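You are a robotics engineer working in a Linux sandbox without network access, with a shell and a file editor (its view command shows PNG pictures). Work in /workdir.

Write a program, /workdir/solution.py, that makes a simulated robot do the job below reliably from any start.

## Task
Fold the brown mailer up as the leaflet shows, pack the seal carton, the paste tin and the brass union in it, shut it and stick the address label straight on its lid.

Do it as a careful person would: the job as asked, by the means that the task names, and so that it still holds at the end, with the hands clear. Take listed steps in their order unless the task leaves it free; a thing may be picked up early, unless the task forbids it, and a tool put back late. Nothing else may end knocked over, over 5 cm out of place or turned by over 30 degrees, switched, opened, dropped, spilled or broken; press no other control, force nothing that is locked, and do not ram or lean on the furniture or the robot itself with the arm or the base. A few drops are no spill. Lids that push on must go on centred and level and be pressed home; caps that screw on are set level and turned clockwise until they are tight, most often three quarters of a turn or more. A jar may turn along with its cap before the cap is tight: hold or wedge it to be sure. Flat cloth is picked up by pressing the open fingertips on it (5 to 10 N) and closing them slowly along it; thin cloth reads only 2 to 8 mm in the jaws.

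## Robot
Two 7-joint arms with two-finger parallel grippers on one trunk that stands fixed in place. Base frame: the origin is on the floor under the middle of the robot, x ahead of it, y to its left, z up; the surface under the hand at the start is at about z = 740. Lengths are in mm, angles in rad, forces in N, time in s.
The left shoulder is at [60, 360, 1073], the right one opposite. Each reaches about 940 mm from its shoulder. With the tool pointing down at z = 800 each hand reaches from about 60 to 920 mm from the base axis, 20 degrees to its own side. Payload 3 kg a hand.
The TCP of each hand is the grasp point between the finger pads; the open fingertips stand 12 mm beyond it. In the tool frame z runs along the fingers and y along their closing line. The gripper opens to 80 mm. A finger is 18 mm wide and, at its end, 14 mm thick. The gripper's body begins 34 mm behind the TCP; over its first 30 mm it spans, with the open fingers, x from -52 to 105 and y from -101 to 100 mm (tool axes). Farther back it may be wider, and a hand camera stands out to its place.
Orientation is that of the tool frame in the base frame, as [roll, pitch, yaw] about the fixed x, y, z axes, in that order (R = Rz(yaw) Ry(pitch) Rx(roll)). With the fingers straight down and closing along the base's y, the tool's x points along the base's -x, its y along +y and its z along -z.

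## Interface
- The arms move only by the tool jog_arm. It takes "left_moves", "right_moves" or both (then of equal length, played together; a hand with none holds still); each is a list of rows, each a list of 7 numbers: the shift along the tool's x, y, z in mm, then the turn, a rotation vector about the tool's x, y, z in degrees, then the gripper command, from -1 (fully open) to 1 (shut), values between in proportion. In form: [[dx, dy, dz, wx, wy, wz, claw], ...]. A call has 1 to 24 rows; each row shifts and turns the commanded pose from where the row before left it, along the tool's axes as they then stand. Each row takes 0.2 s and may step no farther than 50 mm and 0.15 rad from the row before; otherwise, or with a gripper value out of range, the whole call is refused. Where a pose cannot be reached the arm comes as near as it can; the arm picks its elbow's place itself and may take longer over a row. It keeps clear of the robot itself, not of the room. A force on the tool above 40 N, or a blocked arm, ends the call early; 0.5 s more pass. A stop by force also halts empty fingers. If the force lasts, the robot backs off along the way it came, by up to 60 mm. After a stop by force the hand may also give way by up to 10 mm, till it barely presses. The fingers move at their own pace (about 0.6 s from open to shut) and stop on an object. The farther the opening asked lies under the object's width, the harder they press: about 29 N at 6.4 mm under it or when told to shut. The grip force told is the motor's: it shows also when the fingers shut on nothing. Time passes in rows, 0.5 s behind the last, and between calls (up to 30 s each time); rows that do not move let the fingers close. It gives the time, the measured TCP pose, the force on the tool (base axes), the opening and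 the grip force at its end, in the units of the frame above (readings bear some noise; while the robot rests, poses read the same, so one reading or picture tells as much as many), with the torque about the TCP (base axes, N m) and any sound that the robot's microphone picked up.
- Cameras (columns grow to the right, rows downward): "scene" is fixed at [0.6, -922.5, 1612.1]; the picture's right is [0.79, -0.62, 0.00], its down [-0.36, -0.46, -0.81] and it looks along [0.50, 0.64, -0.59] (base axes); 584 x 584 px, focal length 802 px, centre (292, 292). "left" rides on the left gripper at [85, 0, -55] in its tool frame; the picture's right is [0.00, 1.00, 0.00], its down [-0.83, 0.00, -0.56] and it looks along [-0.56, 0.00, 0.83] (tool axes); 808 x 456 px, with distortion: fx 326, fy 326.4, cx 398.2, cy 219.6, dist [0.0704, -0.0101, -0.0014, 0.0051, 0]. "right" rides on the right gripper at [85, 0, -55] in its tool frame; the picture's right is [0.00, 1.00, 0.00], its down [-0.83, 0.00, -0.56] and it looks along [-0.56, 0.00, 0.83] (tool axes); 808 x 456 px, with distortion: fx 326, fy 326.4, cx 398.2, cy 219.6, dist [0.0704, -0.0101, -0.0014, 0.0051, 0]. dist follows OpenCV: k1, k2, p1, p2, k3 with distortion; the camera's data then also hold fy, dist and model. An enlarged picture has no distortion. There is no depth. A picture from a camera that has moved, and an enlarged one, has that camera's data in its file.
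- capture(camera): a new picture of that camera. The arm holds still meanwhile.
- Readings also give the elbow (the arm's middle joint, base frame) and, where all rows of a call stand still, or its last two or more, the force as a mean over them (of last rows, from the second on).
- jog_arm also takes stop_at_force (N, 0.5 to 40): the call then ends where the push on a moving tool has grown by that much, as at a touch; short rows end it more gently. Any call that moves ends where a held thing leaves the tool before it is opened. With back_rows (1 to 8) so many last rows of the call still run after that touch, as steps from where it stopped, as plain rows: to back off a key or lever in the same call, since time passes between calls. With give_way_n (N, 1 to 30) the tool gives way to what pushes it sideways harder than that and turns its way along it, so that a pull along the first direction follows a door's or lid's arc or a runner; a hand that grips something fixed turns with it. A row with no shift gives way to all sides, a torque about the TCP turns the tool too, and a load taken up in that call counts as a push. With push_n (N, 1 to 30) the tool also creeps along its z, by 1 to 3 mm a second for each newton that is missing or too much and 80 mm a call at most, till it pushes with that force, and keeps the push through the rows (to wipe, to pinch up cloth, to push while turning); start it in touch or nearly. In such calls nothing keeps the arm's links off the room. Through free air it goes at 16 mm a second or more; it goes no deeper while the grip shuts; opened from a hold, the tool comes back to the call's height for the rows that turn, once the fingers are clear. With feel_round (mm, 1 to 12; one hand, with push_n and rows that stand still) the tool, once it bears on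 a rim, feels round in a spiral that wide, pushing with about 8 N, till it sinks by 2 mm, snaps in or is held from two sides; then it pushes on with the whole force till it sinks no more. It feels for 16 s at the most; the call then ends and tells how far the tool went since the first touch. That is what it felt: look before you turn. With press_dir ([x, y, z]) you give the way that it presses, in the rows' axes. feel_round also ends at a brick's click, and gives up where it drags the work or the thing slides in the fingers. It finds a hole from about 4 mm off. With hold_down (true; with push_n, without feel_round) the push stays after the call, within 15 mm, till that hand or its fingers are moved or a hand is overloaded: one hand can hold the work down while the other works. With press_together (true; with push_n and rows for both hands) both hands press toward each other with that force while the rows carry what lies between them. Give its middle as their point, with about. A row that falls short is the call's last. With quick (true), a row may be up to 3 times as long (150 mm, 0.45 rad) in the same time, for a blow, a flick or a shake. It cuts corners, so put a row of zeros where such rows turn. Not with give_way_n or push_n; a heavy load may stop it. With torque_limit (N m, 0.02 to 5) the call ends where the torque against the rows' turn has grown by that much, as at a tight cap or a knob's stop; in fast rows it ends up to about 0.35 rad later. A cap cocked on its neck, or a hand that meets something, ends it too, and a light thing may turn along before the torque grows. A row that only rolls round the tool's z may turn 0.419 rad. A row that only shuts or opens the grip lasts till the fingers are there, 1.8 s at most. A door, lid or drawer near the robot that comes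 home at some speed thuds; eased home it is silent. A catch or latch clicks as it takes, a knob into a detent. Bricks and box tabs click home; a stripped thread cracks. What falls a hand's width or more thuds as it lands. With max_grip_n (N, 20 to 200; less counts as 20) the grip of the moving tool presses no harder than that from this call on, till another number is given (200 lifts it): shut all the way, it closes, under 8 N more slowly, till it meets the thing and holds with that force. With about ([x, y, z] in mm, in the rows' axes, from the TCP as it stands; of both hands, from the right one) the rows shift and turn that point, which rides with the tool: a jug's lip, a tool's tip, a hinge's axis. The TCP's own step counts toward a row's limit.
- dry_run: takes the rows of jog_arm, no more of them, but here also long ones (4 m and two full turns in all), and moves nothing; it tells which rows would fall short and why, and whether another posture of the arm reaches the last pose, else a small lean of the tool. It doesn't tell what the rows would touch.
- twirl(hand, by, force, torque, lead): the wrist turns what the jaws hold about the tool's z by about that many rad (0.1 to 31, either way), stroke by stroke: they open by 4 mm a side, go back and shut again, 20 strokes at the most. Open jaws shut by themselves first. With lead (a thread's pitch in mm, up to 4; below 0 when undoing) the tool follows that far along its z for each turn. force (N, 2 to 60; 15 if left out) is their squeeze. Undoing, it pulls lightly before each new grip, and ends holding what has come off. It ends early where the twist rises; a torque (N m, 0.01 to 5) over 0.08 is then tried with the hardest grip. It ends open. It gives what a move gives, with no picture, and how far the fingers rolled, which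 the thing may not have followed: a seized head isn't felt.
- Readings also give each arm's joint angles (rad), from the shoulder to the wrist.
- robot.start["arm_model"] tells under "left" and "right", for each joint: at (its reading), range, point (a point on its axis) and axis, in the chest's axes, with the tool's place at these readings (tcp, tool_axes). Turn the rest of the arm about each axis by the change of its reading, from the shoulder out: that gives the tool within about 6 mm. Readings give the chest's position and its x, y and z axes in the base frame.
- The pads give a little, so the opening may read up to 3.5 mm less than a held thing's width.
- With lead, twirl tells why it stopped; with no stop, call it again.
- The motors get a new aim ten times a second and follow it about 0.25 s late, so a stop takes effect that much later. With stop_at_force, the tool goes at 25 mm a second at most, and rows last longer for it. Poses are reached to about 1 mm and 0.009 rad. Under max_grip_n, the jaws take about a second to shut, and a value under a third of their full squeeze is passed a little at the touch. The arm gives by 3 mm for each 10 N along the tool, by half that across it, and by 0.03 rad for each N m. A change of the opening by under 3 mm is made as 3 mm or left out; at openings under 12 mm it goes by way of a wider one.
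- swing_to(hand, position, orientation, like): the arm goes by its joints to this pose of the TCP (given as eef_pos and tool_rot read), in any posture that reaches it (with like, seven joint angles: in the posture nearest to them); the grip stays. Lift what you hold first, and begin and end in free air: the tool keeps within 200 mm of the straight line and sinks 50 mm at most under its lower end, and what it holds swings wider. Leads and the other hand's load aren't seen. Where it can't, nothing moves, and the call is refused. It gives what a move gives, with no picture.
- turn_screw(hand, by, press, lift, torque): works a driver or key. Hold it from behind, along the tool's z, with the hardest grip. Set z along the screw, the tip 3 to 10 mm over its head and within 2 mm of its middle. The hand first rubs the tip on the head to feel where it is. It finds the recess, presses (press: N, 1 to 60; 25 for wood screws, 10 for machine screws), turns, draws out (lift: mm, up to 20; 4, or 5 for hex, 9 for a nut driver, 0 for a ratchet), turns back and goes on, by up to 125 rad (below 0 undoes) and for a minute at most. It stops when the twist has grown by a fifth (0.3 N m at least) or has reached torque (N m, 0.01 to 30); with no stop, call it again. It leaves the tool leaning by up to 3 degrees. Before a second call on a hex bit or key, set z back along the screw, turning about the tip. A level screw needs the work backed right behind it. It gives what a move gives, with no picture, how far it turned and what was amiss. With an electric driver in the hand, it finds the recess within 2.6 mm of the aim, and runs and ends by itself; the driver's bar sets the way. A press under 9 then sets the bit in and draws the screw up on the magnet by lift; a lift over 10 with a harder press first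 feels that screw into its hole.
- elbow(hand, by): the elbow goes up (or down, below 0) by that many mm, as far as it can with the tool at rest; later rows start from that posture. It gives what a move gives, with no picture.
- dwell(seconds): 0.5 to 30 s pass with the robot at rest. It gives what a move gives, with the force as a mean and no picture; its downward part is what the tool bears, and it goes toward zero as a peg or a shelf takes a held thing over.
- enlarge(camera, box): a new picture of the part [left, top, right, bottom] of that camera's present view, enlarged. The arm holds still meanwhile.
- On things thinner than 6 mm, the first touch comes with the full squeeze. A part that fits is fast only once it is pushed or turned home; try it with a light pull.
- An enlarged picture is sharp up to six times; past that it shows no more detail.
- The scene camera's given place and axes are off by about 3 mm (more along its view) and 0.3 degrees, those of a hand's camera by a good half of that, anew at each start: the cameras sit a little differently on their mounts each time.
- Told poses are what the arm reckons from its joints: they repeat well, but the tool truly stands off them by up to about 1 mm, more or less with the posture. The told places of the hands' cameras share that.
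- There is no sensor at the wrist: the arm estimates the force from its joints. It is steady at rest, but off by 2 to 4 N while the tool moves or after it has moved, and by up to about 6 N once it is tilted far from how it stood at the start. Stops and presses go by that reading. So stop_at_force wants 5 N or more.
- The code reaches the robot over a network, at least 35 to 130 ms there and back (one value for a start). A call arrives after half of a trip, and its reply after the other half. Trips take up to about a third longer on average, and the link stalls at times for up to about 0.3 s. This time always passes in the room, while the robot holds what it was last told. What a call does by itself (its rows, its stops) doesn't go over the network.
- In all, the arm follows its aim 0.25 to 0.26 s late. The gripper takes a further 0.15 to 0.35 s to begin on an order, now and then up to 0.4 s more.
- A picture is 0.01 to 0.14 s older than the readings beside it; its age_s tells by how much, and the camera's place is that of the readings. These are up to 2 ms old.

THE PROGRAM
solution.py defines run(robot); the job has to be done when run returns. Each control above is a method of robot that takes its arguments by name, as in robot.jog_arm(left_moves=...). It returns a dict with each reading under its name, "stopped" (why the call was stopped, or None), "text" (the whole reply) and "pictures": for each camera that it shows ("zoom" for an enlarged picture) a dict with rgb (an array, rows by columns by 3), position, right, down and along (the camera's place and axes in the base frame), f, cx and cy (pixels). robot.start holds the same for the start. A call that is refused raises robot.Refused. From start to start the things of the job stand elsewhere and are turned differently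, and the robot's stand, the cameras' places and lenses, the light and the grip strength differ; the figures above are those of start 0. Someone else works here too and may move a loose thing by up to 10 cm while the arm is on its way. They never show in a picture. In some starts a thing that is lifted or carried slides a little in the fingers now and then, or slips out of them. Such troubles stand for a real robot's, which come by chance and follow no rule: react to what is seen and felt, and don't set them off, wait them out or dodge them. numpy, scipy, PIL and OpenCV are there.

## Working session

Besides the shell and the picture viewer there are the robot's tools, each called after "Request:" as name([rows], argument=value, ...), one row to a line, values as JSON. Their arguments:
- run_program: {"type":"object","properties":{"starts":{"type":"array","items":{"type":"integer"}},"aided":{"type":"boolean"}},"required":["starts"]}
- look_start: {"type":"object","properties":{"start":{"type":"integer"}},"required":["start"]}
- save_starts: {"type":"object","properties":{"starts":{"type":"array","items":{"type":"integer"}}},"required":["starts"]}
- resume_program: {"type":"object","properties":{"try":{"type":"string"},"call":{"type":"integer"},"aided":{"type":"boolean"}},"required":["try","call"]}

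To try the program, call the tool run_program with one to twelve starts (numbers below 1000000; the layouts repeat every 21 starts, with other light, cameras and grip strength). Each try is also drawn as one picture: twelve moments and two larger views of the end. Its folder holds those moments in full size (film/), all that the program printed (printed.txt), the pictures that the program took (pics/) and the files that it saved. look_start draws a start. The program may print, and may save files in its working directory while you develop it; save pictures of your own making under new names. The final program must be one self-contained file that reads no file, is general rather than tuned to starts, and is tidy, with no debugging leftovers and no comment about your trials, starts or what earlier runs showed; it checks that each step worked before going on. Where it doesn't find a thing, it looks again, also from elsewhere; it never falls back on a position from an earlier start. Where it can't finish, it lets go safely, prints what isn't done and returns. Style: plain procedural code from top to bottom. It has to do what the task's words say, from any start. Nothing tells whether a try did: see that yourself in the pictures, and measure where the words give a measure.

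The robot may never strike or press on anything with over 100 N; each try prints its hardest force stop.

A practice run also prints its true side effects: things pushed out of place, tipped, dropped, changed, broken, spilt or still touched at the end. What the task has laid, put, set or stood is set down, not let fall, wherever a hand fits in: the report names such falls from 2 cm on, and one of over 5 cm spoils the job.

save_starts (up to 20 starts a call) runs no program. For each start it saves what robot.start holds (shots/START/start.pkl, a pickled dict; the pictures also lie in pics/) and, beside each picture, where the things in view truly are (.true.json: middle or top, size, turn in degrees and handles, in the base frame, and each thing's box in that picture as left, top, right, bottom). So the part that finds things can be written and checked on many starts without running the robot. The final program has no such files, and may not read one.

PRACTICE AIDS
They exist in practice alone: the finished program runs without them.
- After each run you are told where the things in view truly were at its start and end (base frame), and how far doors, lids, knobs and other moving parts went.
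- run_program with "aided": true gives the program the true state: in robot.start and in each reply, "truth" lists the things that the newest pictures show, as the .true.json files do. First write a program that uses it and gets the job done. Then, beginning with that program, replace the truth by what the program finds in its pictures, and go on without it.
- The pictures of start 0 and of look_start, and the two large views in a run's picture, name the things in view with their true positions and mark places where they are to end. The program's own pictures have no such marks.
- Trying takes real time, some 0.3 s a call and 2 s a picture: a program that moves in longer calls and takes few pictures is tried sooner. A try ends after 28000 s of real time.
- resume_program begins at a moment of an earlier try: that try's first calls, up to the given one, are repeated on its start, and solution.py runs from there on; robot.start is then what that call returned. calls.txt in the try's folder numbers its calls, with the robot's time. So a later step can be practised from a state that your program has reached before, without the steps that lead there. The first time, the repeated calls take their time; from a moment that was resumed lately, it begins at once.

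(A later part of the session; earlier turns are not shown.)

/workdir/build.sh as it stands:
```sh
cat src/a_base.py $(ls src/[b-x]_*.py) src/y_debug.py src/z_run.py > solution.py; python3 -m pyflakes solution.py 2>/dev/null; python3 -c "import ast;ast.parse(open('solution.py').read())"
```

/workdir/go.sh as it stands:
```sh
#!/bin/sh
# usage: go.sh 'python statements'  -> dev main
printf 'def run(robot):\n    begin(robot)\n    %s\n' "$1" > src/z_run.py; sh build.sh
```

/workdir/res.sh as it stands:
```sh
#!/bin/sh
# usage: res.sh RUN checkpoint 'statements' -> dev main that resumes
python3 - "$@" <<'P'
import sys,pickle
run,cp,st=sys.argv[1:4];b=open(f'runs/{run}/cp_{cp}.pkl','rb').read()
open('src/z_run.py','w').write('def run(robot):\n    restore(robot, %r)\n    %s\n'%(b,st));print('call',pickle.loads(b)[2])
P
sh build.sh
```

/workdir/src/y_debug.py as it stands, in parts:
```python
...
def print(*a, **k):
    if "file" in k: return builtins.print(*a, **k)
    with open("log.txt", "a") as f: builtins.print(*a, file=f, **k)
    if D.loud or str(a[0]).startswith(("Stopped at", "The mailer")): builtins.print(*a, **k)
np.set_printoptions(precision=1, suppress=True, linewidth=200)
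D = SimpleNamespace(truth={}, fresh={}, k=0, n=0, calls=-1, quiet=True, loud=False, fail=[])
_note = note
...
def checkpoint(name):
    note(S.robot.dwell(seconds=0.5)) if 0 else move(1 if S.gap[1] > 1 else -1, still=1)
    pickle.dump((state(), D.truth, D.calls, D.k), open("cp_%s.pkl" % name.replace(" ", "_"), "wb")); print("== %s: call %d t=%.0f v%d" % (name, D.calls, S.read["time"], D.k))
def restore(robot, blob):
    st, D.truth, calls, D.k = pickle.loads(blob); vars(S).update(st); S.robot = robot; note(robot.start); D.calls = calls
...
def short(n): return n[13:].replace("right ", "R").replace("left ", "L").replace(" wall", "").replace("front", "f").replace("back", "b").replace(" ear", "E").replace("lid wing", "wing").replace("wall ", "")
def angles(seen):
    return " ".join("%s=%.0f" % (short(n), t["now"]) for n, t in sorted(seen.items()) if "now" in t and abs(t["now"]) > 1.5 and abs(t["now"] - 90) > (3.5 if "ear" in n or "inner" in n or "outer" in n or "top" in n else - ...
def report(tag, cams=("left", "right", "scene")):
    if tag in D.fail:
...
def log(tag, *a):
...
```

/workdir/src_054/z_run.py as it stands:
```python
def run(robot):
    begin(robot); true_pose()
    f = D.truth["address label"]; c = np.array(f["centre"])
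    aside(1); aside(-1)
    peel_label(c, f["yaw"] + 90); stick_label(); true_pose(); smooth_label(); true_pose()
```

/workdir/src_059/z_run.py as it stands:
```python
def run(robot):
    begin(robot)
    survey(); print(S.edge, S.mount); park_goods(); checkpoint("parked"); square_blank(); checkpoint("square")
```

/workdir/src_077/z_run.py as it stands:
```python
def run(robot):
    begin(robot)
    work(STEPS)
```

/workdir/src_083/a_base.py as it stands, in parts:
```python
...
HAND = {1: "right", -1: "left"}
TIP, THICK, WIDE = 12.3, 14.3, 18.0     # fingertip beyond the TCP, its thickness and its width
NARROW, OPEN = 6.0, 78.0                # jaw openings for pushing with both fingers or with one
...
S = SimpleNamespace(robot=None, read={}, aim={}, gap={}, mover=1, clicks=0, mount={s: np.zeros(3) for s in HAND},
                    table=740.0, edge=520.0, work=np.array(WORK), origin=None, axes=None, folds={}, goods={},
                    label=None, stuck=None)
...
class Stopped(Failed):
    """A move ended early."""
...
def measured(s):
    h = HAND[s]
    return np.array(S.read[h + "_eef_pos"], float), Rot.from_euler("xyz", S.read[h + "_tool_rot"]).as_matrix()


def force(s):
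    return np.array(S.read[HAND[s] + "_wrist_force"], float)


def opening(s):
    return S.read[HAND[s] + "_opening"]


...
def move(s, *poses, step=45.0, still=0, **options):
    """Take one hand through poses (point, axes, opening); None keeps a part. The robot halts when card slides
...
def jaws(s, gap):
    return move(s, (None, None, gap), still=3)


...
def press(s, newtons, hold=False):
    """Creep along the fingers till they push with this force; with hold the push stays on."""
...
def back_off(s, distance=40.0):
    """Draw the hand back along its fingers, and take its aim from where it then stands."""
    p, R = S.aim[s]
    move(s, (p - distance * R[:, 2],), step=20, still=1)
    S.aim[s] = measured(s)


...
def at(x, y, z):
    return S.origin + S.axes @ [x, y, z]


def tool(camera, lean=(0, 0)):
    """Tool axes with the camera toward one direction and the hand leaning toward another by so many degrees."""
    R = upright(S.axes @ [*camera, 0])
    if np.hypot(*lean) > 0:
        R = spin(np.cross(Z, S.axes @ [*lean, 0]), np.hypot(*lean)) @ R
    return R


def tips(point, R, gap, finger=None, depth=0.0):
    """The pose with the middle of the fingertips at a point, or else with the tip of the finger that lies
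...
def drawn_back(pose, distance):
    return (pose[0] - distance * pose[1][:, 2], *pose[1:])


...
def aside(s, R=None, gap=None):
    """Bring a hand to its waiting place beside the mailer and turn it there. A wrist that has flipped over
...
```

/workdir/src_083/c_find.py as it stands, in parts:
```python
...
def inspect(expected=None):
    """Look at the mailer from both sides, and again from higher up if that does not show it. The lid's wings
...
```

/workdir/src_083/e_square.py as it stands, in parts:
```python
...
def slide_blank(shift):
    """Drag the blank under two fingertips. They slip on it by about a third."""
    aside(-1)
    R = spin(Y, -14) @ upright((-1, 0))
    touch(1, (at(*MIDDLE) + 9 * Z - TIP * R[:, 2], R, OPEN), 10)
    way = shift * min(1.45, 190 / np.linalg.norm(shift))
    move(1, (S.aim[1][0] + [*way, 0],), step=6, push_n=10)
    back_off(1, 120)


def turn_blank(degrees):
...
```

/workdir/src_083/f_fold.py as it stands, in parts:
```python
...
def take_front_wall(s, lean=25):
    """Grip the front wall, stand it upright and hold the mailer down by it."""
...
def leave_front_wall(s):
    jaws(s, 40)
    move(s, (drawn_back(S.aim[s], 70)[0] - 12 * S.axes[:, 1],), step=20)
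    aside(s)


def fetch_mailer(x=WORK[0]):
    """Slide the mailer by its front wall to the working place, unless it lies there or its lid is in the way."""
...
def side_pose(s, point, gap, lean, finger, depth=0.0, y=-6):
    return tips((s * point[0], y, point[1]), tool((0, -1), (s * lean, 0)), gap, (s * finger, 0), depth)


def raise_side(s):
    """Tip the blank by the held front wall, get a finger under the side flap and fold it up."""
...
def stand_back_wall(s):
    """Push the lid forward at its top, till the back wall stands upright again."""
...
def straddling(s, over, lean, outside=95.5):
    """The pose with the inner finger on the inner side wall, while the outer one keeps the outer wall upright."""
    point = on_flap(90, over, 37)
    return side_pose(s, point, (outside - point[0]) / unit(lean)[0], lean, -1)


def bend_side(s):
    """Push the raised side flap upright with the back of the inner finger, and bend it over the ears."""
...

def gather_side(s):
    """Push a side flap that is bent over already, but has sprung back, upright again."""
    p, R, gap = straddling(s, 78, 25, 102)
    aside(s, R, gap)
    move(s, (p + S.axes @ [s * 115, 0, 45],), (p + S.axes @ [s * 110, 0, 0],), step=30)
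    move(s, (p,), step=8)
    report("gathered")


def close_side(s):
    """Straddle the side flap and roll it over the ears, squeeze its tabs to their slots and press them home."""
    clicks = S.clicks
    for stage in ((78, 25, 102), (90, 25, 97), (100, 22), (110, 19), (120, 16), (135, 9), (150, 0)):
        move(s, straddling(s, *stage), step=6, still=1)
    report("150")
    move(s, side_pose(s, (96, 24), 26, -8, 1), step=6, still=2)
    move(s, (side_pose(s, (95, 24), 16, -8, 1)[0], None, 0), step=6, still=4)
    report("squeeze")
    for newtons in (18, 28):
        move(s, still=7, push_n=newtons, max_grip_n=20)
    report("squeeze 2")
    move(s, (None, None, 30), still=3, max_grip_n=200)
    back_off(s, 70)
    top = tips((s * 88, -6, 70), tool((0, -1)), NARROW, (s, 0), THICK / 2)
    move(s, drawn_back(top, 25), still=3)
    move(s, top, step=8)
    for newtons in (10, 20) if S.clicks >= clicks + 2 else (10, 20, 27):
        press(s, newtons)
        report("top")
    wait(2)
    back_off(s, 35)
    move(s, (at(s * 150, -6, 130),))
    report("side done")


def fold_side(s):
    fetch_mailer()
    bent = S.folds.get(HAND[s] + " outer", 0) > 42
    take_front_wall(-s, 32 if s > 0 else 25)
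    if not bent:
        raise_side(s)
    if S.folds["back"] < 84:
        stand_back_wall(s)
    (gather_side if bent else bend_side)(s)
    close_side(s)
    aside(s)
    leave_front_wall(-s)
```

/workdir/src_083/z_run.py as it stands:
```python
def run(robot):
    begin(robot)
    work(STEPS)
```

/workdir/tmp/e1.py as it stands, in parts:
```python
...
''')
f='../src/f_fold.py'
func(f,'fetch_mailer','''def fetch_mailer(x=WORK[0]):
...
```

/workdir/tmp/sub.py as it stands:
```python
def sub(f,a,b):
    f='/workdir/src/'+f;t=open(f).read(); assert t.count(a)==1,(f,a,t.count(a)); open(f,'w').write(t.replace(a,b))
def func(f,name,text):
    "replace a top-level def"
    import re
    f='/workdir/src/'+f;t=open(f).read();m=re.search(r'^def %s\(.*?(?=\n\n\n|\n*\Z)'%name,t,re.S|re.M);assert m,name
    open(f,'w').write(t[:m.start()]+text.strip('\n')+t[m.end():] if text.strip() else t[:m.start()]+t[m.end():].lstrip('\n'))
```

```bash
cd /workdir; python3 - <<'E'
import re
t=open('src/y_debug.py').read()
t=t.replace('''def angles(seen):
''','''def angles(seen):
    if D.only: return " ".join("%s=%.0f" % (short(n), t["now"]) for n, t in sorted(seen.items()) if "now" in t and re.search(D.only, n))
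''').replace('fail=[])','fail=[], only=None)')
open('src/y_debug.py','w').write(t)
E
./res.sh 083_start13 fold_in_ears 'D.loud=True; D.k=100
  for s in (1,-1):
    D.only=HAND[s]+" (outer|wall top|inner)|back wall"
    D.quiet=True; fetch_mailer(); take_front_wall(-s, 32 if s>0 else 25); raise_side(s)
    if S.folds["back"]<84: stand_back_wall(s)
    bend_side(s); D.quiet=False; report("bent")
    for stage in ((78, 25, 102), (90, 25, 97), (100, 22), (110, 19), (120, 16), (135, 9), (150, 0)):
        move(s, straddling(s, *stage), step=6, still=1)
        if stage[0]>100: report(str(stage[0]))
    checkpoint("150_%d"%s)
    move(s, side_pose(s, (96, 24), 26, -8, 1), step=6, still=2); report("26")
    move(s, (side_pose(s, (95, 24), 16, -8, 1)[0], None, 0), step=6, still=4)
    report("squeeze")
    for n in (18,28):
        move(s, still=7, push_n=n, max_grip_n=20); report(str(n)); print(S.axes.T@(measured(s)[0]-S.origin))
    move(s, (None, None, 30), still=3, max_grip_n=200); report("open")
    back_off(s, 70)
    top = tips((s * 88, -6, 70), tool((0, -1)), NARROW, (s, 0), THICK / 2)
    move(s, drawn_back(top, 25), still=3)
    move(s, top, step=8); report("above")
    for n in (10, 20, 27):
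        press(s, n); report("top"); print(S.axes.T@(measured(s)[0]-S.origin))
    back_off(s, 35); move(s, (at(s * 150, -6, 130),)); aside(s); report("off"); leave_front_wall(-s); S.folds.update(front=90,back=90,**{HAND[s]+p:90 for p in (" outer"," top"," inner")}); inspect(dict(lid=0))'
sed -i '3s/^    D.loud/  D.loud/; 2s/^    restore/  restore/' src/z_run.py; sh build.sh
```

```text
call 503Traceback (most recent call last):
  File "<string>", line 1, in <module>
    import ast;ast.parse(open('solution.py').read())
               ~~~~~~~~~^^^^^^^^^^^^^^^^^^^^^^^^^^^^
    return compile(source, filename, mode, flags,
                   _feature_version=feature_version, optimize=optimize)
  File "<unknown>", line 1660
    for s in (1,-1):
                    ^
IndentationError: unindent does not match any outer indentation level
```

```bash
cd /workdir; grep "fold_in_ears" runs/083_start13/log.txt
```

```text
== fold_in_ears: call 503 t=803 v40
```

```bash
cd /workdir; cat > exp.sh <<'E'
#!/bin/sh
# usage: exp.sh RUN checkpoint  < body   -> dev main that resumes with a body given on stdin (no indent)
cat > tmp/body.py
python3 - "$@" <<'P'
import sys,pickle,textwrap
run,cp=sys.argv[1:3];b=open(f'runs/{run}/cp_{cp}.pkl','rb').read()
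open('src/z_run.py','w').write('def run(robot):\n    restore(robot, %r)\n%s\n'%(b,textwrap.indent(open('tmp/body.py').read(),'    ')));print('call',pickle.loads(b)[2])
P
sh build.sh 2>&1 | tail -3
E
chmod +x exp.sh
./exp.sh 083_start13 fold_in_ears <<'E'
D.loud=True; D.k=100
for s in (1,-1):
    D.only=HAND[s]+" (outer|wall top|inner)|back wall"
    D.quiet=True; fetch_mailer(); take_front_wall(-s, 32 if s>0 else 25); raise_side(s)
    if S.folds["back"]<84: stand_back_wall(s)
    bend_side(s); D.quiet=False; report("bent")
    for stage in ((78, 25, 102), (90, 25, 97), (100, 22), (110, 19), (120, 16), (135, 9), (150, 0)):
        move(s, straddling(s, *stage), step=6, still=1)
        if stage[0]>100: report(str(stage[0]))
    checkpoint("150_%d"%s)
    move(s, side_pose(s, (96, 24), 26, -8, 1), step=6, still=2); report("26")
    move(s, (side_pose(s, (95, 24), 16, -8, 1)[0], None, 0), step=6, still=4)
    report("squeeze")
    for n in (18,28):
        move(s, still=7, push_n=n, max_grip_n=20); report(str(n)); print(S.axes.T@(measured(s)[0]-S.origin))
    move(s, (None, None, 30), still=3, max_grip_n=200); report("open")
    back_off(s, 70)
    top = tips((s * 88, -6, 70), tool((0, -1)), NARROW, (s, 0), THICK / 2)
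    move(s, drawn_back(top, 25), still=3)
    move(s, top, step=8); report("above")
    for n in (10, 20, 27):
        press(s, n); report("top"); print(S.axes.T@(measured(s)[0]-S.origin))
    back_off(s, 35); move(s, (at(s * 150, -6, 130),)); aside(s); report("off"); leave_front_wall(-s); S.folds.update(front=90,back=90,**{HAND[s]+p:90 for p in (" outer"," top"," inner")}); inspect(dict(lid=0))
E
```

```text
call 503
```

Request:
resume_program(try="083_start13", call=503, aided=true)

```text
start 13: the program ran to its end; ended at 1022 s after 222 calls; force stops 1, the hardest at 40 N; side effects: none; picture: runs/085_start13/film.png
truly, at the start (base frame, mm): brown mailer middle [652.0, 29.0, 741.0], turned 91.0 degrees; seal carton middle [810.0, 275.0, 748.0], turned -60.0 degrees; brown mailer inside top [648.0, 29.0, 743.0], turned 91.0 degrees; paste tin middle [509.0, 318.0, 748.0], turned 117.0 degrees; brass union middle [890.0, 224.0, 748.0], turned -159.0 degrees; address label middle [566.0, -267.0, 815.0], turned -85.0 degrees; label feeder middle [612.0, -263.0, 777.0], turned -85.0 degrees; brown mailer left inner wall middle [655.0, -158.0, 741.0], turned to 0.0 degrees (shut 90.0, open 0.0); brown mailer left wall top middle [654.0, -126.0, 741.0], turned to 0.0 degrees (shut 90.0, open 0.0); brown mailer left outer wall middle [654.0, -94.0, 741.0], turned to -0.0 degrees (shut 90.0, open 0.0); brown mailer left back ear middle [573.0, -86.0, 741.0], turned to 0.0 degrees (shut 90.0, open 0.0); brown mailer right inner wall middle [649.0, 215.0, 741.0], turned to 0.0 degrees (shut 90.0, open 0.0); brown mailer left front ear middle [735.0, -83.0, 741.0], turned to -0.0 degrees (shut 90.0, open 0.0); brown mailer left lid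 wing middle [490.0, -77.0, 741.0], turned to 0.0 degrees (shut 90.0, open 0.0); brown mailer right wall top middle [649.0, 184.0, 741.0], turned to 0.0 degrees (shut 90.0, open 0.0); brown mailer right back ear middle [569.0, 141.0, 741.0], turned to 0.0 degrees (shut 90.0, open 0.0)
truly, at the end (base frame, mm): brown mailer middle [573.0, 199.0, 741.0], turned -91.0 degrees; seal carton middle [830.0, 365.0, 748.0], turned -60.0 degrees; brown mailer inside top [577.0, 199.0, 743.0], turned -91.0 degrees; paste tin middle [724.0, 485.0, 749.0], turned 117.0 degrees; brass union middle [829.0, 485.0, 748.0], turned -158.0 degrees; address label middle [566.0, -267.0, 815.0], turned -85.0 degrees; brown mailer left lid wing middle [629.0, 302.0, 852.0], turned to 0.5 degrees (shut 90.0, open 0.0); brown mailer right lid wing middle [627.0, 96.0, 852.0], turned to 0.0 degrees (shut 90.0, open 0.0); brown mailer tuck flap middle [629.0, 199.0, 929.0], turned to 1.4 degrees (shut 90.0, open 0.0); brown mailer left inner wall middle [574.0, 300.0, 804.0], turned to 52.7 degrees (shut 90.0, open 0.0); brown mailer left wall top middle [574.0, 327.0, 791.0], turned to 54.1 degrees (shut 90.0, open 0.0); brown mailer right wall top middle [572.0, 109.0, 799.0], turned to 92.8 degrees (shut 90.0, open 0.0); brown mailer left outer wall middle [574.0, 311.0, 765.0], turned to 52.0 degrees (shut 90.0, open 0.0); brown mailer lid middle [628.0, 199.0, 851.0], turned to 1.0 degrees (shut 90.0, open 0.0); brown mailer right outer wall middle [572.0, 106.0, 771.0], turned to 89.5 degrees (shut 90.0, open 0.0); brown mailer left back ear middle [604.0, 287.0, 770.0], turned to 94.5 degrees (shut 90.0, open 0.0)
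truly, parts that move: brown mailer left inner wall turns from 90 (shut) to 0 (open) degrees: 0 at the start, 0 to 84.8 on the way, 52.7 at the end; brown mailer left wall top turns from 90 (shut) to 0 (open) degrees: 0 at the start, -0.1 to 99.2 on the way, 54.1 at the end; brown mailer left outer wall turns from 90 (shut) to 0 (open) degrees: -0 at the start, -0 to 90.6 on the way, 52 at the end; brown mailer left back ear turns from 90 (shut) to 0 (open) degrees: 0 at the start, -24.6 to 160.6 on the way, 94.5 at the end; brown mailer right inner wall turns from 90 (shut) to 0 (open) degrees: 0 at the start, 0 to 110.5 on the way, 86.5 at the end; brown mailer left front ear turns from 90 (shut) to 0 (open) degrees: -0 at the start, -0 to 160.7 on the way, 94.4 at the end; brown mailer left lid wing turns from 90 (shut) to 0 (open) degrees: 0 at the start, 0 to 0.6 on the way, 0.5 at the end; brown mailer right wall top turns from 90 (shut) to 0 (open) degrees: 0 at the start, -0.1 to 98.2 on the way, 92.8 at the end
 -5.4 71.6]
off            t=898 b=88 Rinner=86 Router=90 Rtop=93 | d [-2.  1.  2.] -91.0 0 L [-1.  1.  5.] R [-1. -1.  1.] o 3 6
  mailer t=917 [573. 198. -91.] err [ 0.7 -1.9  0.2] 0.94 lid=0/1
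  bite t=930 2.8
bent           t=962 b=88 Linner=13 Louter=90 Ltop=54 | d [-3.  0.  1.] -91.0 0 L [-2. -1.  2.] R [ 0. -0.  7.] o 54 3
110            t=969 b=88 Linner=10 Louter=90 Ltop=96 | d [-3.  0.  1.] -91.0 0 L [-5.  1.  3.] R [ 1. -0.  7.] o 48 3
120            t=971 b=88 Linner=17 Louter=90 Ltop=99 | d [-3.  0.  1.] -91.0 0 L [-5. -3.  5.] R [ 2. -0.  7.] o 44 3
  !! left t=973 stopped in row 2 (left hand): the held thing left the tool; the commanded pose is now the  err [0.6 0.9 1.6] [] [ 0.3  0.5 -0.1  2.3  0.5  0.4 -0.3]
135            t=974 b=88 Linner=33 Louter=90 Ltop=99 | d [-1.  0.  2.] -91.0 0 L [-3.  0.  5.] R [1. 0. 2.] o 35 3
  !! left t=976 stopped in row 3 (left hand): the held thing left the tool; the commanded pose is now the  err [-0.1  0.6  1.5] [] [ 0.4  0.5 -0.2  2.3  0.3  0.4 -0.1]
150            t=976 b=88 Linner=47 Louter=90 Ltop=99 | d [-2.  0.  1.] -91.0 0 L [ 1. -2.  2.] R [-2.  0.  2.] o 30 3
== 150_-1: call 666 t=978 v102
26             t=980 b=88 Linner=59 Louter=90 Ltop=99 | d [-1.  0.  2.] -91.0 0 L [ 0. -4.  5.] R [0. 1. 1.] o 27 3
squeeze        t=982 b=88 Linner=78 Louter=90 Ltop=85 | d [-2.  0.  2.] -91.0 0 L [-1. -3.  4.] R [-3.  1.  2.] o 22 3
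18             t=984 b=88 Linner=80 Louter=90 Ltop=84 | d [-2.  0.  1.] -91.0 0 L [-0. -7. 19.] R [-3.  1.  2.] o 22 3
[-85.6  -4.9  36.4]
28             t=986 b=88 Linner=81 Louter=90 Ltop=84 | d [-2.  0.  1.] -91.0 0 L [ -1. -11.  29.] R [-3.  2.  1.] o 22 3
[-85.6  -4.9  36.3]
open           t=990 b=88 Linner=85 Louter=88 Ltop=74 | d [-2.  0.  2.] -91.0 0 L [ 1. -2.  1.] R [-2.  0.  2.] o 30 3
above          t=994 Linner=54 Louter=52 Ltop=60 | d [-2.  0.  2.] -91.0 0 L [-1.  0.  2.] R [-0. -0.  2.] o 6 3
top            t=997 Linner=60 Louter=51 Ltop=60 | d [-1.  0.  1.] -91.0 0 L [-1. -3.  9.] R [-1.  1.  1.] o 6 3
[-78.   -5.7  74.7]
top            t=999 Linner=76 Louter=53 Ltop=45 | d [-1.  0.  1.] -91.0 0 L [ 2. -7. 18.] R [-0.  1.  2.] o 6 3
[-77.6  -5.8  73.8]
top            t=1001 Linner=81 Louter=54 Ltop=40 | d [-1.  0.  1.] -91.0 0 L [ 2. -9. 25.] R [-2.  2.  0.] o 6 3
[-76.9  -5.7  73.3]
off            t=1006 b=88 Linner=53 Louter=52 Ltop=54 | d [-1.  0.  2.] -91.0 0 L [-1. -2. -0.] R [-1. -0.  2.] o 6 3
  mailer t=1022 [573. 201. -91.] err [0.4 2.4 0.3] 0.96 lid=0/1
```

```bash
cd /workdir; head -24 runs/085_start13/log.txt | cut -c1-170
```

```text
  bite t=816 2.8
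bent           t=860 Rinner=12 Router=90 Rtop=52 | d [-2.  1.  1.] -90.0 0 L [-0.  0.  6.] R [1. 1. 4.] o 3 55
110            t=865 b=87 Rinner=11 Router=89 Rtop=98 | d [-2.  1.  1.] -90.0 0 L [-0.  0.  6.] R [-3. -1.  4.] o 3 47
120            t=867 b=87 Rinner=19 Router=89 Rtop=98 | d [-2.  1.  1.] -90.0 0 L [-0.  1.  6.] R [-1. -1.  4.] o 3 44
135            t=869 b=87 Rinner=36 Router=89 Rtop=98 | d [-2.  1.  1.] -90.0 0 L [0. 1. 7.] R [-2.  1.  4.] o 3 35
150            t=871 b=87 Rinner=50 Router=89 Rtop=98 | d [-2.  1.  1.] -90.0 0 L [-0.  0.  6.] R [-2.  1.  3.] o 3 29
== 150_1: call 557 t=872 v100
26             t=873 b=87 Rinner=62 Router=89 Rtop=98 | d [-2.  1.  1.] -90.0 0 L [-0. -1.  6.] R [ 2. -2.  5.] o 3 26
squeeze        t=875 b=87 Rinner=110 Router=90 Rtop=70 | d [-3.  2.  1.] -90.0 0 L [-2.  1.  6.] R [ 6. -2.  7.] o 3 11
18             t=878 b=87 Rinner=110 Router=90 Rtop=70 | d [-3.  2.  1.] -90.0 0 L [-2.  2.  6.] R [ 9. -6. 19.] o 3 11
[86.8 -4.7 37.3]
    heard: click, click
28             t=880 b=87 Rinner=101 Router=90 Rtop=80 | d [-3.  2.  1.] -90.0 0 L [-2.  3.  5.] R [ 9. -7. 28.] o 3 11
[86.8 -4.1 33.3]
open           t=882 b=88 Rinner=88 Router=90 Rtop=92 | d [-3.  2.  1.] -90.0 0 L [-2.  2.  6.] R [ 0. -1. 12.] o 3 30
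above          t=887 b=88 Rinner=88 Router=90 Rtop=91 | d [-3.  2.  1.] -90.0 0 L [-2.  0.  7.] R [ 0. -1.  2.] o 3 6
top            t=889 Rinner=88 Router=90 Rtop=91 | d [-3.  2.  1.] -90.0 0 L [-2.  1.  6.] R [ 0. -2.  7.] o 3 6
[77.1 -5.5 72.9]
top            t=892 b=88 Rinner=88 Router=90 Rtop=91 | d [-3.  2.  1.] -90.0 0 L [-2.  2.  5.] R [ 2. -5. 20.] o 3 6
[76.6 -5.5 72.3]
top            t=894 b=88 Rinner=86 Router=90 Rtop=94 | d [-3.  2.  1.] -90.0 0 L [-2.  2.  5.] R [ 5. -8. 27.] o 3 7
[76.3 -5.4 71.6]
off            t=898 b=88 Rinner=86 Router=90 Rtop=93 | d [-2.  1.  2.] -91.0 0 L [-1.  1.  5.] R [-1. -1.  1.] o 3 6
  mailer t=917 [573. 198. -91.] err [ 0.7 -1.9  0.2] 0.94 lid=0/1
```

```bash
cd /workdir
./exp.sh 085_start13 150_-1 <<'E'
D.loud=True; D.k=100; s=-1
D.only=HAND[s]+" (outer|wall top|inner)|back wall"; D.quiet=False
def squeezing(lean): return (*side_pose(s, (95, 24), 16, lean, 1)[:2], 0)
move(s, side_pose(s, (96, 24), 26, -8, 1), step=6, still=2); report("26")
move(s, squeezing(-8), step=6, still=4)
report("squeeze")
for lean in (-4,0,4,8,0,-8):
    move(s, squeezing(lean), still=1); report(str(lean))
move(s, (None, None, 30), still=3); report("open")
back_off(s, 70)
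top = tips((s * 88, -6, 70), tool((0, -1)), NARROW, (s, 0), THICK / 2)
move(s, drawn_back(top, 25), still=3)
move(s, top, step=8); report("above")
for n in (10, 20, 29):
    press(s, n); report("top"); print(S.axes.T@(measured(s)[0]-S.origin))
for k in range(3):
    move(s, (S.aim[s][0]-1*Z,), still=1); report("more"); print(S.axes.T@(measured(s)[0]-S.origin), S.axes.T@(S.aim[s][0]-S.origin))
back_off(s, 35); report("off")
E
```

```text
call 666
```

Request:
resume_program(try="085_start13", call=666, aided=true)

```text
start 13: the program ran to its end; ended at 1010 s after 70 calls; force stops 0; side effects: spk mailer front is still touched; picture: runs/086_start13/film.png
truly, at the start (base frame, mm): brown mailer middle [652.0, 29.0, 741.0], turned 91.0 degrees; seal carton middle [810.0, 275.0, 748.0], turned -60.0 degrees; brown mailer inside top [648.0, 29.0, 743.0], turned 91.0 degrees; paste tin middle [509.0, 318.0, 748.0], turned 117.0 degrees; brass union middle [890.0, 224.0, 748.0], turned -159.0 degrees; address label middle [566.0, -267.0, 815.0], turned -85.0 degrees; label feeder middle [612.0, -263.0, 777.0], turned -85.0 degrees; brown mailer left inner wall middle [655.0, -158.0, 741.0], turned to 0.0 degrees (shut 90.0, open 0.0); brown mailer left wall top middle [654.0, -126.0, 741.0], turned to 0.0 degrees (shut 90.0, open 0.0); brown mailer left outer wall middle [654.0, -94.0, 741.0], turned to -0.0 degrees (shut 90.0, open 0.0); brown mailer left back ear middle [573.0, -86.0, 741.0], turned to 0.0 degrees (shut 90.0, open 0.0); brown mailer right inner wall middle [649.0, 215.0, 741.0], turned to 0.0 degrees (shut 90.0, open 0.0); brown mailer left front ear middle [735.0, -83.0, 741.0], turned to -0.0 degrees (shut 90.0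, open 0.0); brown mailer left lid wing middle [490.0, -77.0, 741.0], turned to 0.0 degrees (shut 90.0, open 0.0); brown mailer right wall top middle [649.0, 184.0, 741.0], turned to 0.0 degrees (shut 90.0, open 0.0); brown mailer right back ear middle [569.0, 141.0, 741.0], turned to 0.0 degrees (shut 90.0, open 0.0)
truly, at the end (base frame, mm): brown mailer middle [573.0, 199.0, 742.0], turned -91.0 degrees; seal carton middle [830.0, 365.0, 748.0], turned -60.0 degrees; brown mailer inside top [577.0, 199.0, 743.0], turned -91.0 degrees; paste tin middle [724.0, 485.0, 749.0], turned 117.0 degrees; brass union middle [829.0, 485.0, 748.0], turned -158.0 degrees; address label middle [566.0, -267.0, 815.0], turned -85.0 degrees; brown mailer left wall top middle [574.0, 290.0, 799.0], turned to 92.9 degrees (shut 90.0, open 0.0); brown mailer front wall middle [519.0, 200.0, 770.0], turned to 89.9 degrees (shut 90.0, open 0.0); brown mailer left inner wall middle [574.0, 286.0, 771.0], turned to 86.4 degrees (shut 90.0, open 0.0); brown mailer left outer wall middle [574.0, 293.0, 771.0], turned to 89.5 degrees (shut 90.0, open 0.0); brown mailer right inner wall middle [572.0, 113.0, 771.0], turned to 86.5 degrees (shut 90.0, open 0.0); brown mailer right wall top middle [572.0, 109.0, 799.0], turned to 92.8 degrees (shut 90.0, open 0.0); brown mailer left front ear middle [544.0, 290.0, 769.0], turned to 89.5 degrees (shut 90.0, open 0.0); brown mailer right outer wall middle [572.0, 106.0, 771.0], turned to 89.5 degrees (shut 90.0, open 0.0); brown mailer left lid wing middle [627.0, 302.0, 852.0], turned to 0.5 degrees (shut 90.0, open 0.0); brown mailer right back ear middle [602.0, 109.0, 769.0], turned to 89.5 degrees (shut 90.0, open 0.0)
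truly, parts that move: brown mailer left inner wall turns from 90 (shut) to 0 (open) degrees: 0 at the start, 0 to 117.5 on the way, 86.4 at the end; brown mailer left wall top turns from 90 (shut) to 0 (open) degrees: 0 at the start, -0.1 to 99.1 on the way, 92.9 at the end; brown mailer left outer wall turns from 90 (shut) to 0 (open) degrees: -0 at the start, -0 to 90.6 on the way, 89.5 at the end; brown mailer left back ear turns from 90 (shut) to 0 (open) degrees: 0 at the start, 0 to 94.4 on the way, 92.4 at the end; brown mailer right inner wall turns from 90 (shut) to 0 (open) degrees: 0 at the start, 0 to 110.5 on the way, 86.5 at the end; brown mailer left front ear turns from 90 (shut) to 0 (open) degrees: -0 at the start, -0 to 94.4 on the way, 89.5 at the end; brown mailer left lid wing turns from 90 (shut) to 0 (open) degrees: 0 at the start, 0 to 0.6 on the way, 0.5 at the end; brown mailer right wall top turns from 90 (shut) to 0 (open) degrees: 0 at the start, -0.1 to 98.2 on the way, 92.8 at the end
26             t=980 b=88 Linner=59 Louter=90 Ltop=99 | d [-1.  0.  2.] -91.0 0 L [-2. -2.  4.] R [1. 1. 1.] o 27 3
squeeze        t=982 b=88 Linner=90 Louter=90 Ltop=77 | d [-1.  0.  1.] -91.0 0 L [-1. -1.  6.] R [-2.  0.  2.] o 20 3
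-4             t=984 b=88 Linner=110 Louter=90 Ltop=70 | d [ 0. -1.  1.] -91.0 0 L [-7. -0.  2.] R [ 4. -2.  4.] o 10 3
0              t=985 b=88 Linner=113 Louter=90 Ltop=67 | d [0. 0. 2.] -91.0 0 L [-5.  0.  3.] R [ 4. -2.  3.] o 9 3
4              t=986 b=88 Linner=115 Louter=90 Ltop=65 | d [0. 0. 2.] -91.0 0 L [-3.  0.  2.] R [ 3. -2.  5.] o 10 3
8              t=988 b=88 Linner=118 Louter=90 Ltop=62 | d [ 0. -1.  2.] -91.0 0 L [-4.  1.  1.] R [ 2. -1.  5.] o 10 3
0              t=989 b=88 Linner=107 Louter=90 Ltop=73 | d [0. 0. 2.] -91.0 0 L [-7.  0.  3.] R [ 4. -2.  3.] o 9 3
    heard: click, click
-8             t=990 b=88 Linner=100 Louter=90 Ltop=80 | d [1. 0. 1.] -91.0 0 L [-10.  -3.   4.] R [ 6. -1.  4.] o 11 3
open           t=993 b=89 Linner=100 Louter=90 Ltop=80 | d [-1.  0.  2.] -91.0 0 L [-1. -2.  0.] R [-1. -0.  2.] o 30 3
above          t=997 Linner=100 Louter=90 Ltop=80 | d [-1.  0.  2.] -91.0 0 L [-1. -2.  2.] R [-1.  0.  2.] o 6 3
top            t=1000 Linner=100 Louter=90 Ltop=80 | d [-1.  0.  2.] -91.0 0 L [-1. -3.  8.] R [-1.  0.  2.] o 6 3
[-77.8  -5.2  73. ]
top            t=1002 Linner=94 Louter=90 Ltop=87 | d [-1.  0.  2.] -91.0 0 L [-1. -7. 20.] R [-2.  1.  2.] o 6 3
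[-77.5  -5.   72. ]
top            t=1004 Linner=86 Louter=90 Ltop=94 | d [-1.  0.  2.] -91.0 0 L [ -1. -11.  30.] R [-2.  2.  1.] o 6 3
[-76.8  -5.1  71.3]
more           t=1005 Linner=86 Louter=90 Ltop=94 | d [-1.  0.  2.] -91.0 0 L [ -1. -12.  32.] R [-2.  2.  1.] o 6 3
[-76.7  -5.   71.2] [-77.9  -6.   81.3]
more           t=1007 Linner=86 Louter=90 Ltop=94 | d [-1.  0.  2.] -91.0 0 L [ -1. -13.  34.] R [-2.  2.  1.] o 6 3
[-76.6  -4.9  71.1] [-77.9  -6.   80.3]
more           t=1008 Linner=86 Louter=90 Ltop=94 | d [-1.  0.  2.] -91.0 0 L [ -0. -12.  36.] R [-3.  2.  1.] o 6 3
[-76.9  -4.8  71.1] [-77.9  -6.   79.3]
off            t=1010 Linner=86 Louter=90 Ltop=93 | d [-1.  0.  2.] -91.0 0 L [-2. -1. -0.] R [-1. -1.  3.] o 6 3
```

```bash
cd /workdir/tmp; python3 - <<'E'
from sub import *
func('f_fold.py','gather_side','''
def gather_side(s):
    """Push a side flap that is bent over already, but has sprung back, upright again."""
    p, R, gap = side_pose(s, (102, 31), 74, 35, 1)
    aside(s, R, gap)
    move(s, (p + S.axes @ [s * 110, 0, 55],), (p + S.axes @ [s * 100, 0, 0],), step=30)
    move(s, (p,), step=8)
    report("gathered")
''')
func('f_fold.py','close_side','''
def close_side(s):
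    """Straddle the side flap and roll it over the ears. Rocking the shut jaws lifts its tabs over the bottom
    and then drives them down into their slots."""
    def squeezing(lean):
        return (*side_pose(s, (95, 24), 16, lean, 1)[:2], 0)

    clicks = S.clicks + 2
    for stage in ((78, 25, 102), (90, 25, 97), (100, 22), (110, 19), (120, 16), (135, 9), (150, 0)):
        move(s, straddling(s, *stage), step=6, still=1)
    report("150")
    move(s, side_pose(s, (96, 24), 26, -8, 1), step=6, still=2)
    move(s, squeezing(-8), step=6, still=4)
    for _ in range(3):
        move(s, *map(squeezing, (-4, 0, 4)), still=2)
        move(s, *map(squeezing, (0, -4, -8, -11)), still=2)
        log("rocked", opening(s))
        if S.clicks >= clicks:
            break
    if opening(s) > 15:
        raise Stopped("the tabs did not reach their slots")
    jaws(s, 30)
    back_off(s, 70)
    top = tips((s * 88, -6, 70), tool((0, -1)), NARROW, (s, 0), THICK / 2)
    move(s, drawn_back(top, 25), still=3)
    move(s, top, step=8)
    press(s, 10)
    press(s, 23)
    for push in (3, 2, 2):
        if S.clicks < clicks:
            move(s, (S.aim[s][0] - push * Z,), step=1, still=3)
            log("pushed", force(s))
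    back_off(s, 35)
    move(s, (at(s * 150, -6, 130),))
    report("side done")
''')
sub('f_fold.py','if S.folds["back"] < 84:','if S.folds["back"] < 86:')
E
cd ..; for r in 083_start13 083_start2 083_start1 083_start4; do echo "== $r"; grep -B3 -A3 "would meet" runs/$r/log.txt | cut -c1-200; done; awk '$2>=95 && $2<=130' runs/083_start13/calls.txt | tr '\n' '|'; echo;  awk '$1>=95 && $1<=125' runs/083_start13/joints.txt
```

```text
== 083_start13
  grip t=61 seal carton 60 57.2
== park_goods: call 57 t=68 v9
  blank t=82 [652.  27.  91.] err [ 0.1 -1.6 -0.2] 0.96
  !! right t=111  err [-103.4  356.1 -112.4] ['an: row 1 (row 1: the arm would meet the other arm; short by 10.0 mm and 0.035 rad)'] [ 1.   0.7 -0.2  1.7 -0.1  0.7  0.9]
  !! right t=112  err [-128.   445.2    7.6] ['an: row 1 (row 1: the arm would meet the other arm; short by 41.0 mm and 0.0 rad)'] [ 1.   0.7 -0.2  1.7 -0.1  0.7  0.9]
  blank t=134 [606. 159.  92.] err [ 0.6 -0.8  0.4] 0.97
  blank t=162 [593. 203.  93.] err [ 0.6 -0.8  0.3] 0.96
  blank t=211 [554. 216. 146.] err [-1.3 -0.   0.5] 0.98
  blank t=237 [574. 235. 145.] err [-1.6 -0.3  0.3] 0.98
  !! left t=259  err [ 285.1 -167.     0.9] ['n: row 2 (row 2: the arm would meet the other arm; short by 4.0 mm and 0.0 rad)'] [ 0.7  1.  -0.6  1.6  1.   0.6 -2.6]
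  !! left t=260 stopped in row 1 (right hand): the force on the tool passed its limit at 40 N (the reading err [ 1.4 -0.6  2. ] [] [ 0.7  1.  -0.6  1.6  1.   0.6 -2.6]
  blank t=284 [565. 238. 148.] err [-0.7  0.   0.7] 0.98
  blank t=338 [486. 210. 228.] err [ 0.7 -0.6  0.5] 0.97
== 083_start2
  grip t=61 seal carton 60 58.3
== park_goods: call 57 t=69 v9
  blank t=81 [643. -86.  10.] err [-0.9 -0.6 -0. ] 0.96
  !! right t=112  err [-111.3  371.5 -114. ] ['an: row 1 (row 1: the arm would meet the other arm; short by 16.0 mm and 0.052 rad)'] [ 1.   0.5 -0.2  1.9 -0.1  0.6  0.8]
  !! right t=114  err [-114.9  486.3    5.8] ['an: row 1 (row 1: the arm would meet the other arm; short by 42.0 mm and 0.0 rad)'] [ 1.   0.5 -0.2  1.9 -0.1  0.6  0.8]
  blank t=136 [576.  57.   9.] err [-0.9 -1.  -0.6] 0.97
  blank t=164 [546. 116.   9.] err [-2.5  0.6 -1. ] 0.97
  blank t=211 [539. 113. 356.] err [-1.3  0.4 -0.5] 0.96
== 083_start1
  grip t=62 seal carton 60 58.2
== park_goods: call 60 t=68 v10
  blank t=81 [624.  -6. 130.] err [ 0.1 -0.6 -0.3] 0.96
  !! left t=107  err [ 1.9 20.8 -9.5] ['n: row 7 (row 7: the arm would meet the other arm; short by 23.0 mm and 0.0 rad)'] [ 1.4  0.4 -1.2  2.1  0.4  0.9 -1.6]
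  blank t=130 [593. 134. 131.] err [ 0.1 -0.4 -0.1] 0.97
  blank t=157 [578. 183. 131.] err [ 0.1 -0.2  0.3] 0.97
  blank t=202 [542. 187. 169.] err [-2.1 -0.8  0.7] 0.98
== 083_start4
  grip t=73 brass union 46 45.4
== park_goods: call 65 t=81 v11
  blank t=92 [558. -22. 301.] err [ 0.1 -0.1  0.3] 0.97
  !! left t=119  err [ -5.5  53.3 -25.8] ['n: row 6 (row 6: the arm would meet the other arm; short by 20.0 mm and 0.0 rad)'] [-1.2  0.7  1.5  2.2 -0.8  1.1 -0.8]
  blank t=140 [506. 133. 299.] err [-0.5  0.4  0.5] 0.98
  blank t=184 [505. 147. 271.] err [-0.5  0.3  0.2] 0.98
  bite t=207 2.9
75 100.0 s jog_arm|76 102.2 s jog_arm|77 104.2 s jog_arm|78 105.0 s jog_arm|79 107.0 s jog_arm|80 107.9 s swing_to|81 108.7 s jog_arm|82 108.8 s capture|83 109.7 s jog_arm|84 110.7 s jog_arm|85 111.5 s jog_arm|86 112.3 s jog_arm|87 113.1 s jog_arm|88 116.2 s jog_arm|89 117.0 s jog_arm|90 119.8 s jog_arm|91 120.7 s jog_arm|92 121.5 s jog_arm|93 122.3 s jog_arm|94 125.3 s jog_arm|95 127.2 s swing_to|96 128.8 s jog_arm|97 128.9 s capture|98 129.8 s jog_arm|
100.0 [-0.16, 0.45, -0.06, 2.01, 0.04, 0.68, -1.81] [0.97, 0.94, -0.18, 1.55, -0.1, 0.5, 0.96] [-0.5 -0.3 -0.7] [ 1.6 -4.7 12.1]
102.2 [-0.16, 0.45, -0.06, 2.01, 0.04, 0.68, -1.81] [1.02, 1.0, -0.18, 1.41, -0.1, 0.58, 1.02] [-0.6 -0.4 -0.8] [ 2.8 -6.8 13. ]
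104.2 [-0.16, 0.45, -0.06, 2.01, 0.04, 0.68, -1.81] [1.08, 0.73, -0.19, 1.59, -0.12, 0.68, 1.03] [-0.5 -0.3 -0.5] [-0.1  0.1  1. ]
105.0 [-0.16, 0.45, -0.06, 2.01, 0.04, 0.68, -1.81] [1.08, 0.73, -0.19, 1.59, -0.12, 0.68, 1.03] [-0.6 -0.2 -0.2] [-0.2 -0.1  1.2]
107.0 [0.14, 0.19, 0.1, 2.04, -0.03, 0.91, -1.32] [1.08, 0.73, -0.19, 1.59, -0.12, 0.68, 1.03] [-0.6  0.5 -0.2] [ 0.2 -0.9  0.9]
107.9 [0.14, 0.19, 0.1, 2.04, -0.02, 0.91, -1.32] [1.08, 0.73, -0.19, 1.59, -0.12, 0.68, 1.03] [-0.8  0.3 -1.3] [ 0.1 -0.8  1.2]
108.7 [0.14, 0.19, 0.1, 2.04, -0.02, 0.91, -1.32] [1.08, 0.73, -0.19, 1.59, -0.12, 0.68, 1.03] [-0.7  0.5 -1.4] [ 0.  -1.   1.2]
109.7 [0.14, 0.19, 0.1, 2.04, -0.02, 0.91, -1.32] [1.08, 0.72, -0.19, 1.59, -0.12, 0.69, 1.03] [-0.9  0.2 -1.4] [ 0.  -1.   0.8]
110.7 [0.14, 0.19, 0.1, 2.04, -0.02, 0.91, -1.32] [1.04, 0.67, -0.17, 1.66, -0.13, 0.68, 0.92] [-1.   0.8  0.1] [ 0.  -0.7  0.5]
111.5 [0.14, 0.19, 0.1, 2.04, -0.02, 0.91, -1.32] [1.04, 0.68, -0.17, 1.66, -0.13, 0.68, 0.92] [-1.   0.6 -0.1] [ 0.  -0.5  0.3]
112.3 [0.14, 0.19, 0.1, 2.04, -0.02, 0.91, -1.32] [1.04, 0.67, -0.17, 1.66, -0.13, 0.68, 0.92] [-1.   0.5  0.1] [ 0.4 -0.3  0.4]
113.1 [0.14, 0.19, 0.1, 2.04, -0.02, 0.91, -1.32] [1.04, 0.67, -0.17, 1.66, -0.13, 0.68, 0.92] [-1.   0.6  0.2] [ 0.1 -0.1  0.3]
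116.2 [0.39, 0.55, -0.63, 1.99, 0.47, 0.75, -2.09] [1.04, 0.67, -0.17, 1.66, -0.13, 0.68, 0.92] [-0.1 -0.9 -0.4] [ 0.3 -0.5  0.8]
117.0 [0.39, 0.55, -0.63, 1.99, 0.47, 0.75, -2.09] [1.04, 0.67, -0.17, 1.66, -0.13, 0.68, 0.92] [-0.4 -0.7 -0.9] [ 0.7 -0.4  0.4]
119.8 [0.39, 0.55, -0.63, 1.99, 0.47, 0.75, -2.09] [0.3, 0.39, -0.13, 2.2, 0.02, 0.32, 0.07] [0.9 0.8 0.4] [0.3 0.1 1.3]
120.7 [0.39, 0.55, -0.63, 1.99, 0.47, 0.75, -2.09] [0.3, 0.39, -0.13, 2.2, 0.02, 0.32, 0.08] [0.  0.5 0.9] [0.4 0.  1.3]
121.5 [0.39, 0.55, -0.63, 1.99, 0.47, 0.75, -2.09] [0.3, 0.39, -0.13, 2.2, 0.02, 0.32, 0.08] [0.  0.4 0.8] [ 0.6 -0.2  1.2]
122.3 [0.39, 0.55, -0.63, 1.99, 0.47, 0.75, -2.09] [0.3, 0.39, -0.13, 2.2, 0.02, 0.32, 0.08] [0.1 0.5 0.7] [ 0.3 -0.1  0.9]
```

```bash
cd /workdir/tmp; python3 - <<'E'
from sub import *
sub('e_square.py','''    move(1, (S.aim[1][0] + [*way, 0],), step=6, push_n=10)
    back_off(1, 120)
''','''    move(1, (S.aim[1][0] + [*way, 0],), step=6, push_n=10)
    back_off(1, 120)
    aside(1)
''')
sub('e_square.py','''    aside(-1)
    back_off(1, 120)
''','''    aside(-1)
    back_off(1, 120)
    aside(1)
''')
E
cd ..; ./go.sh 'work(STEPS)'
```

```text
(no output)
```

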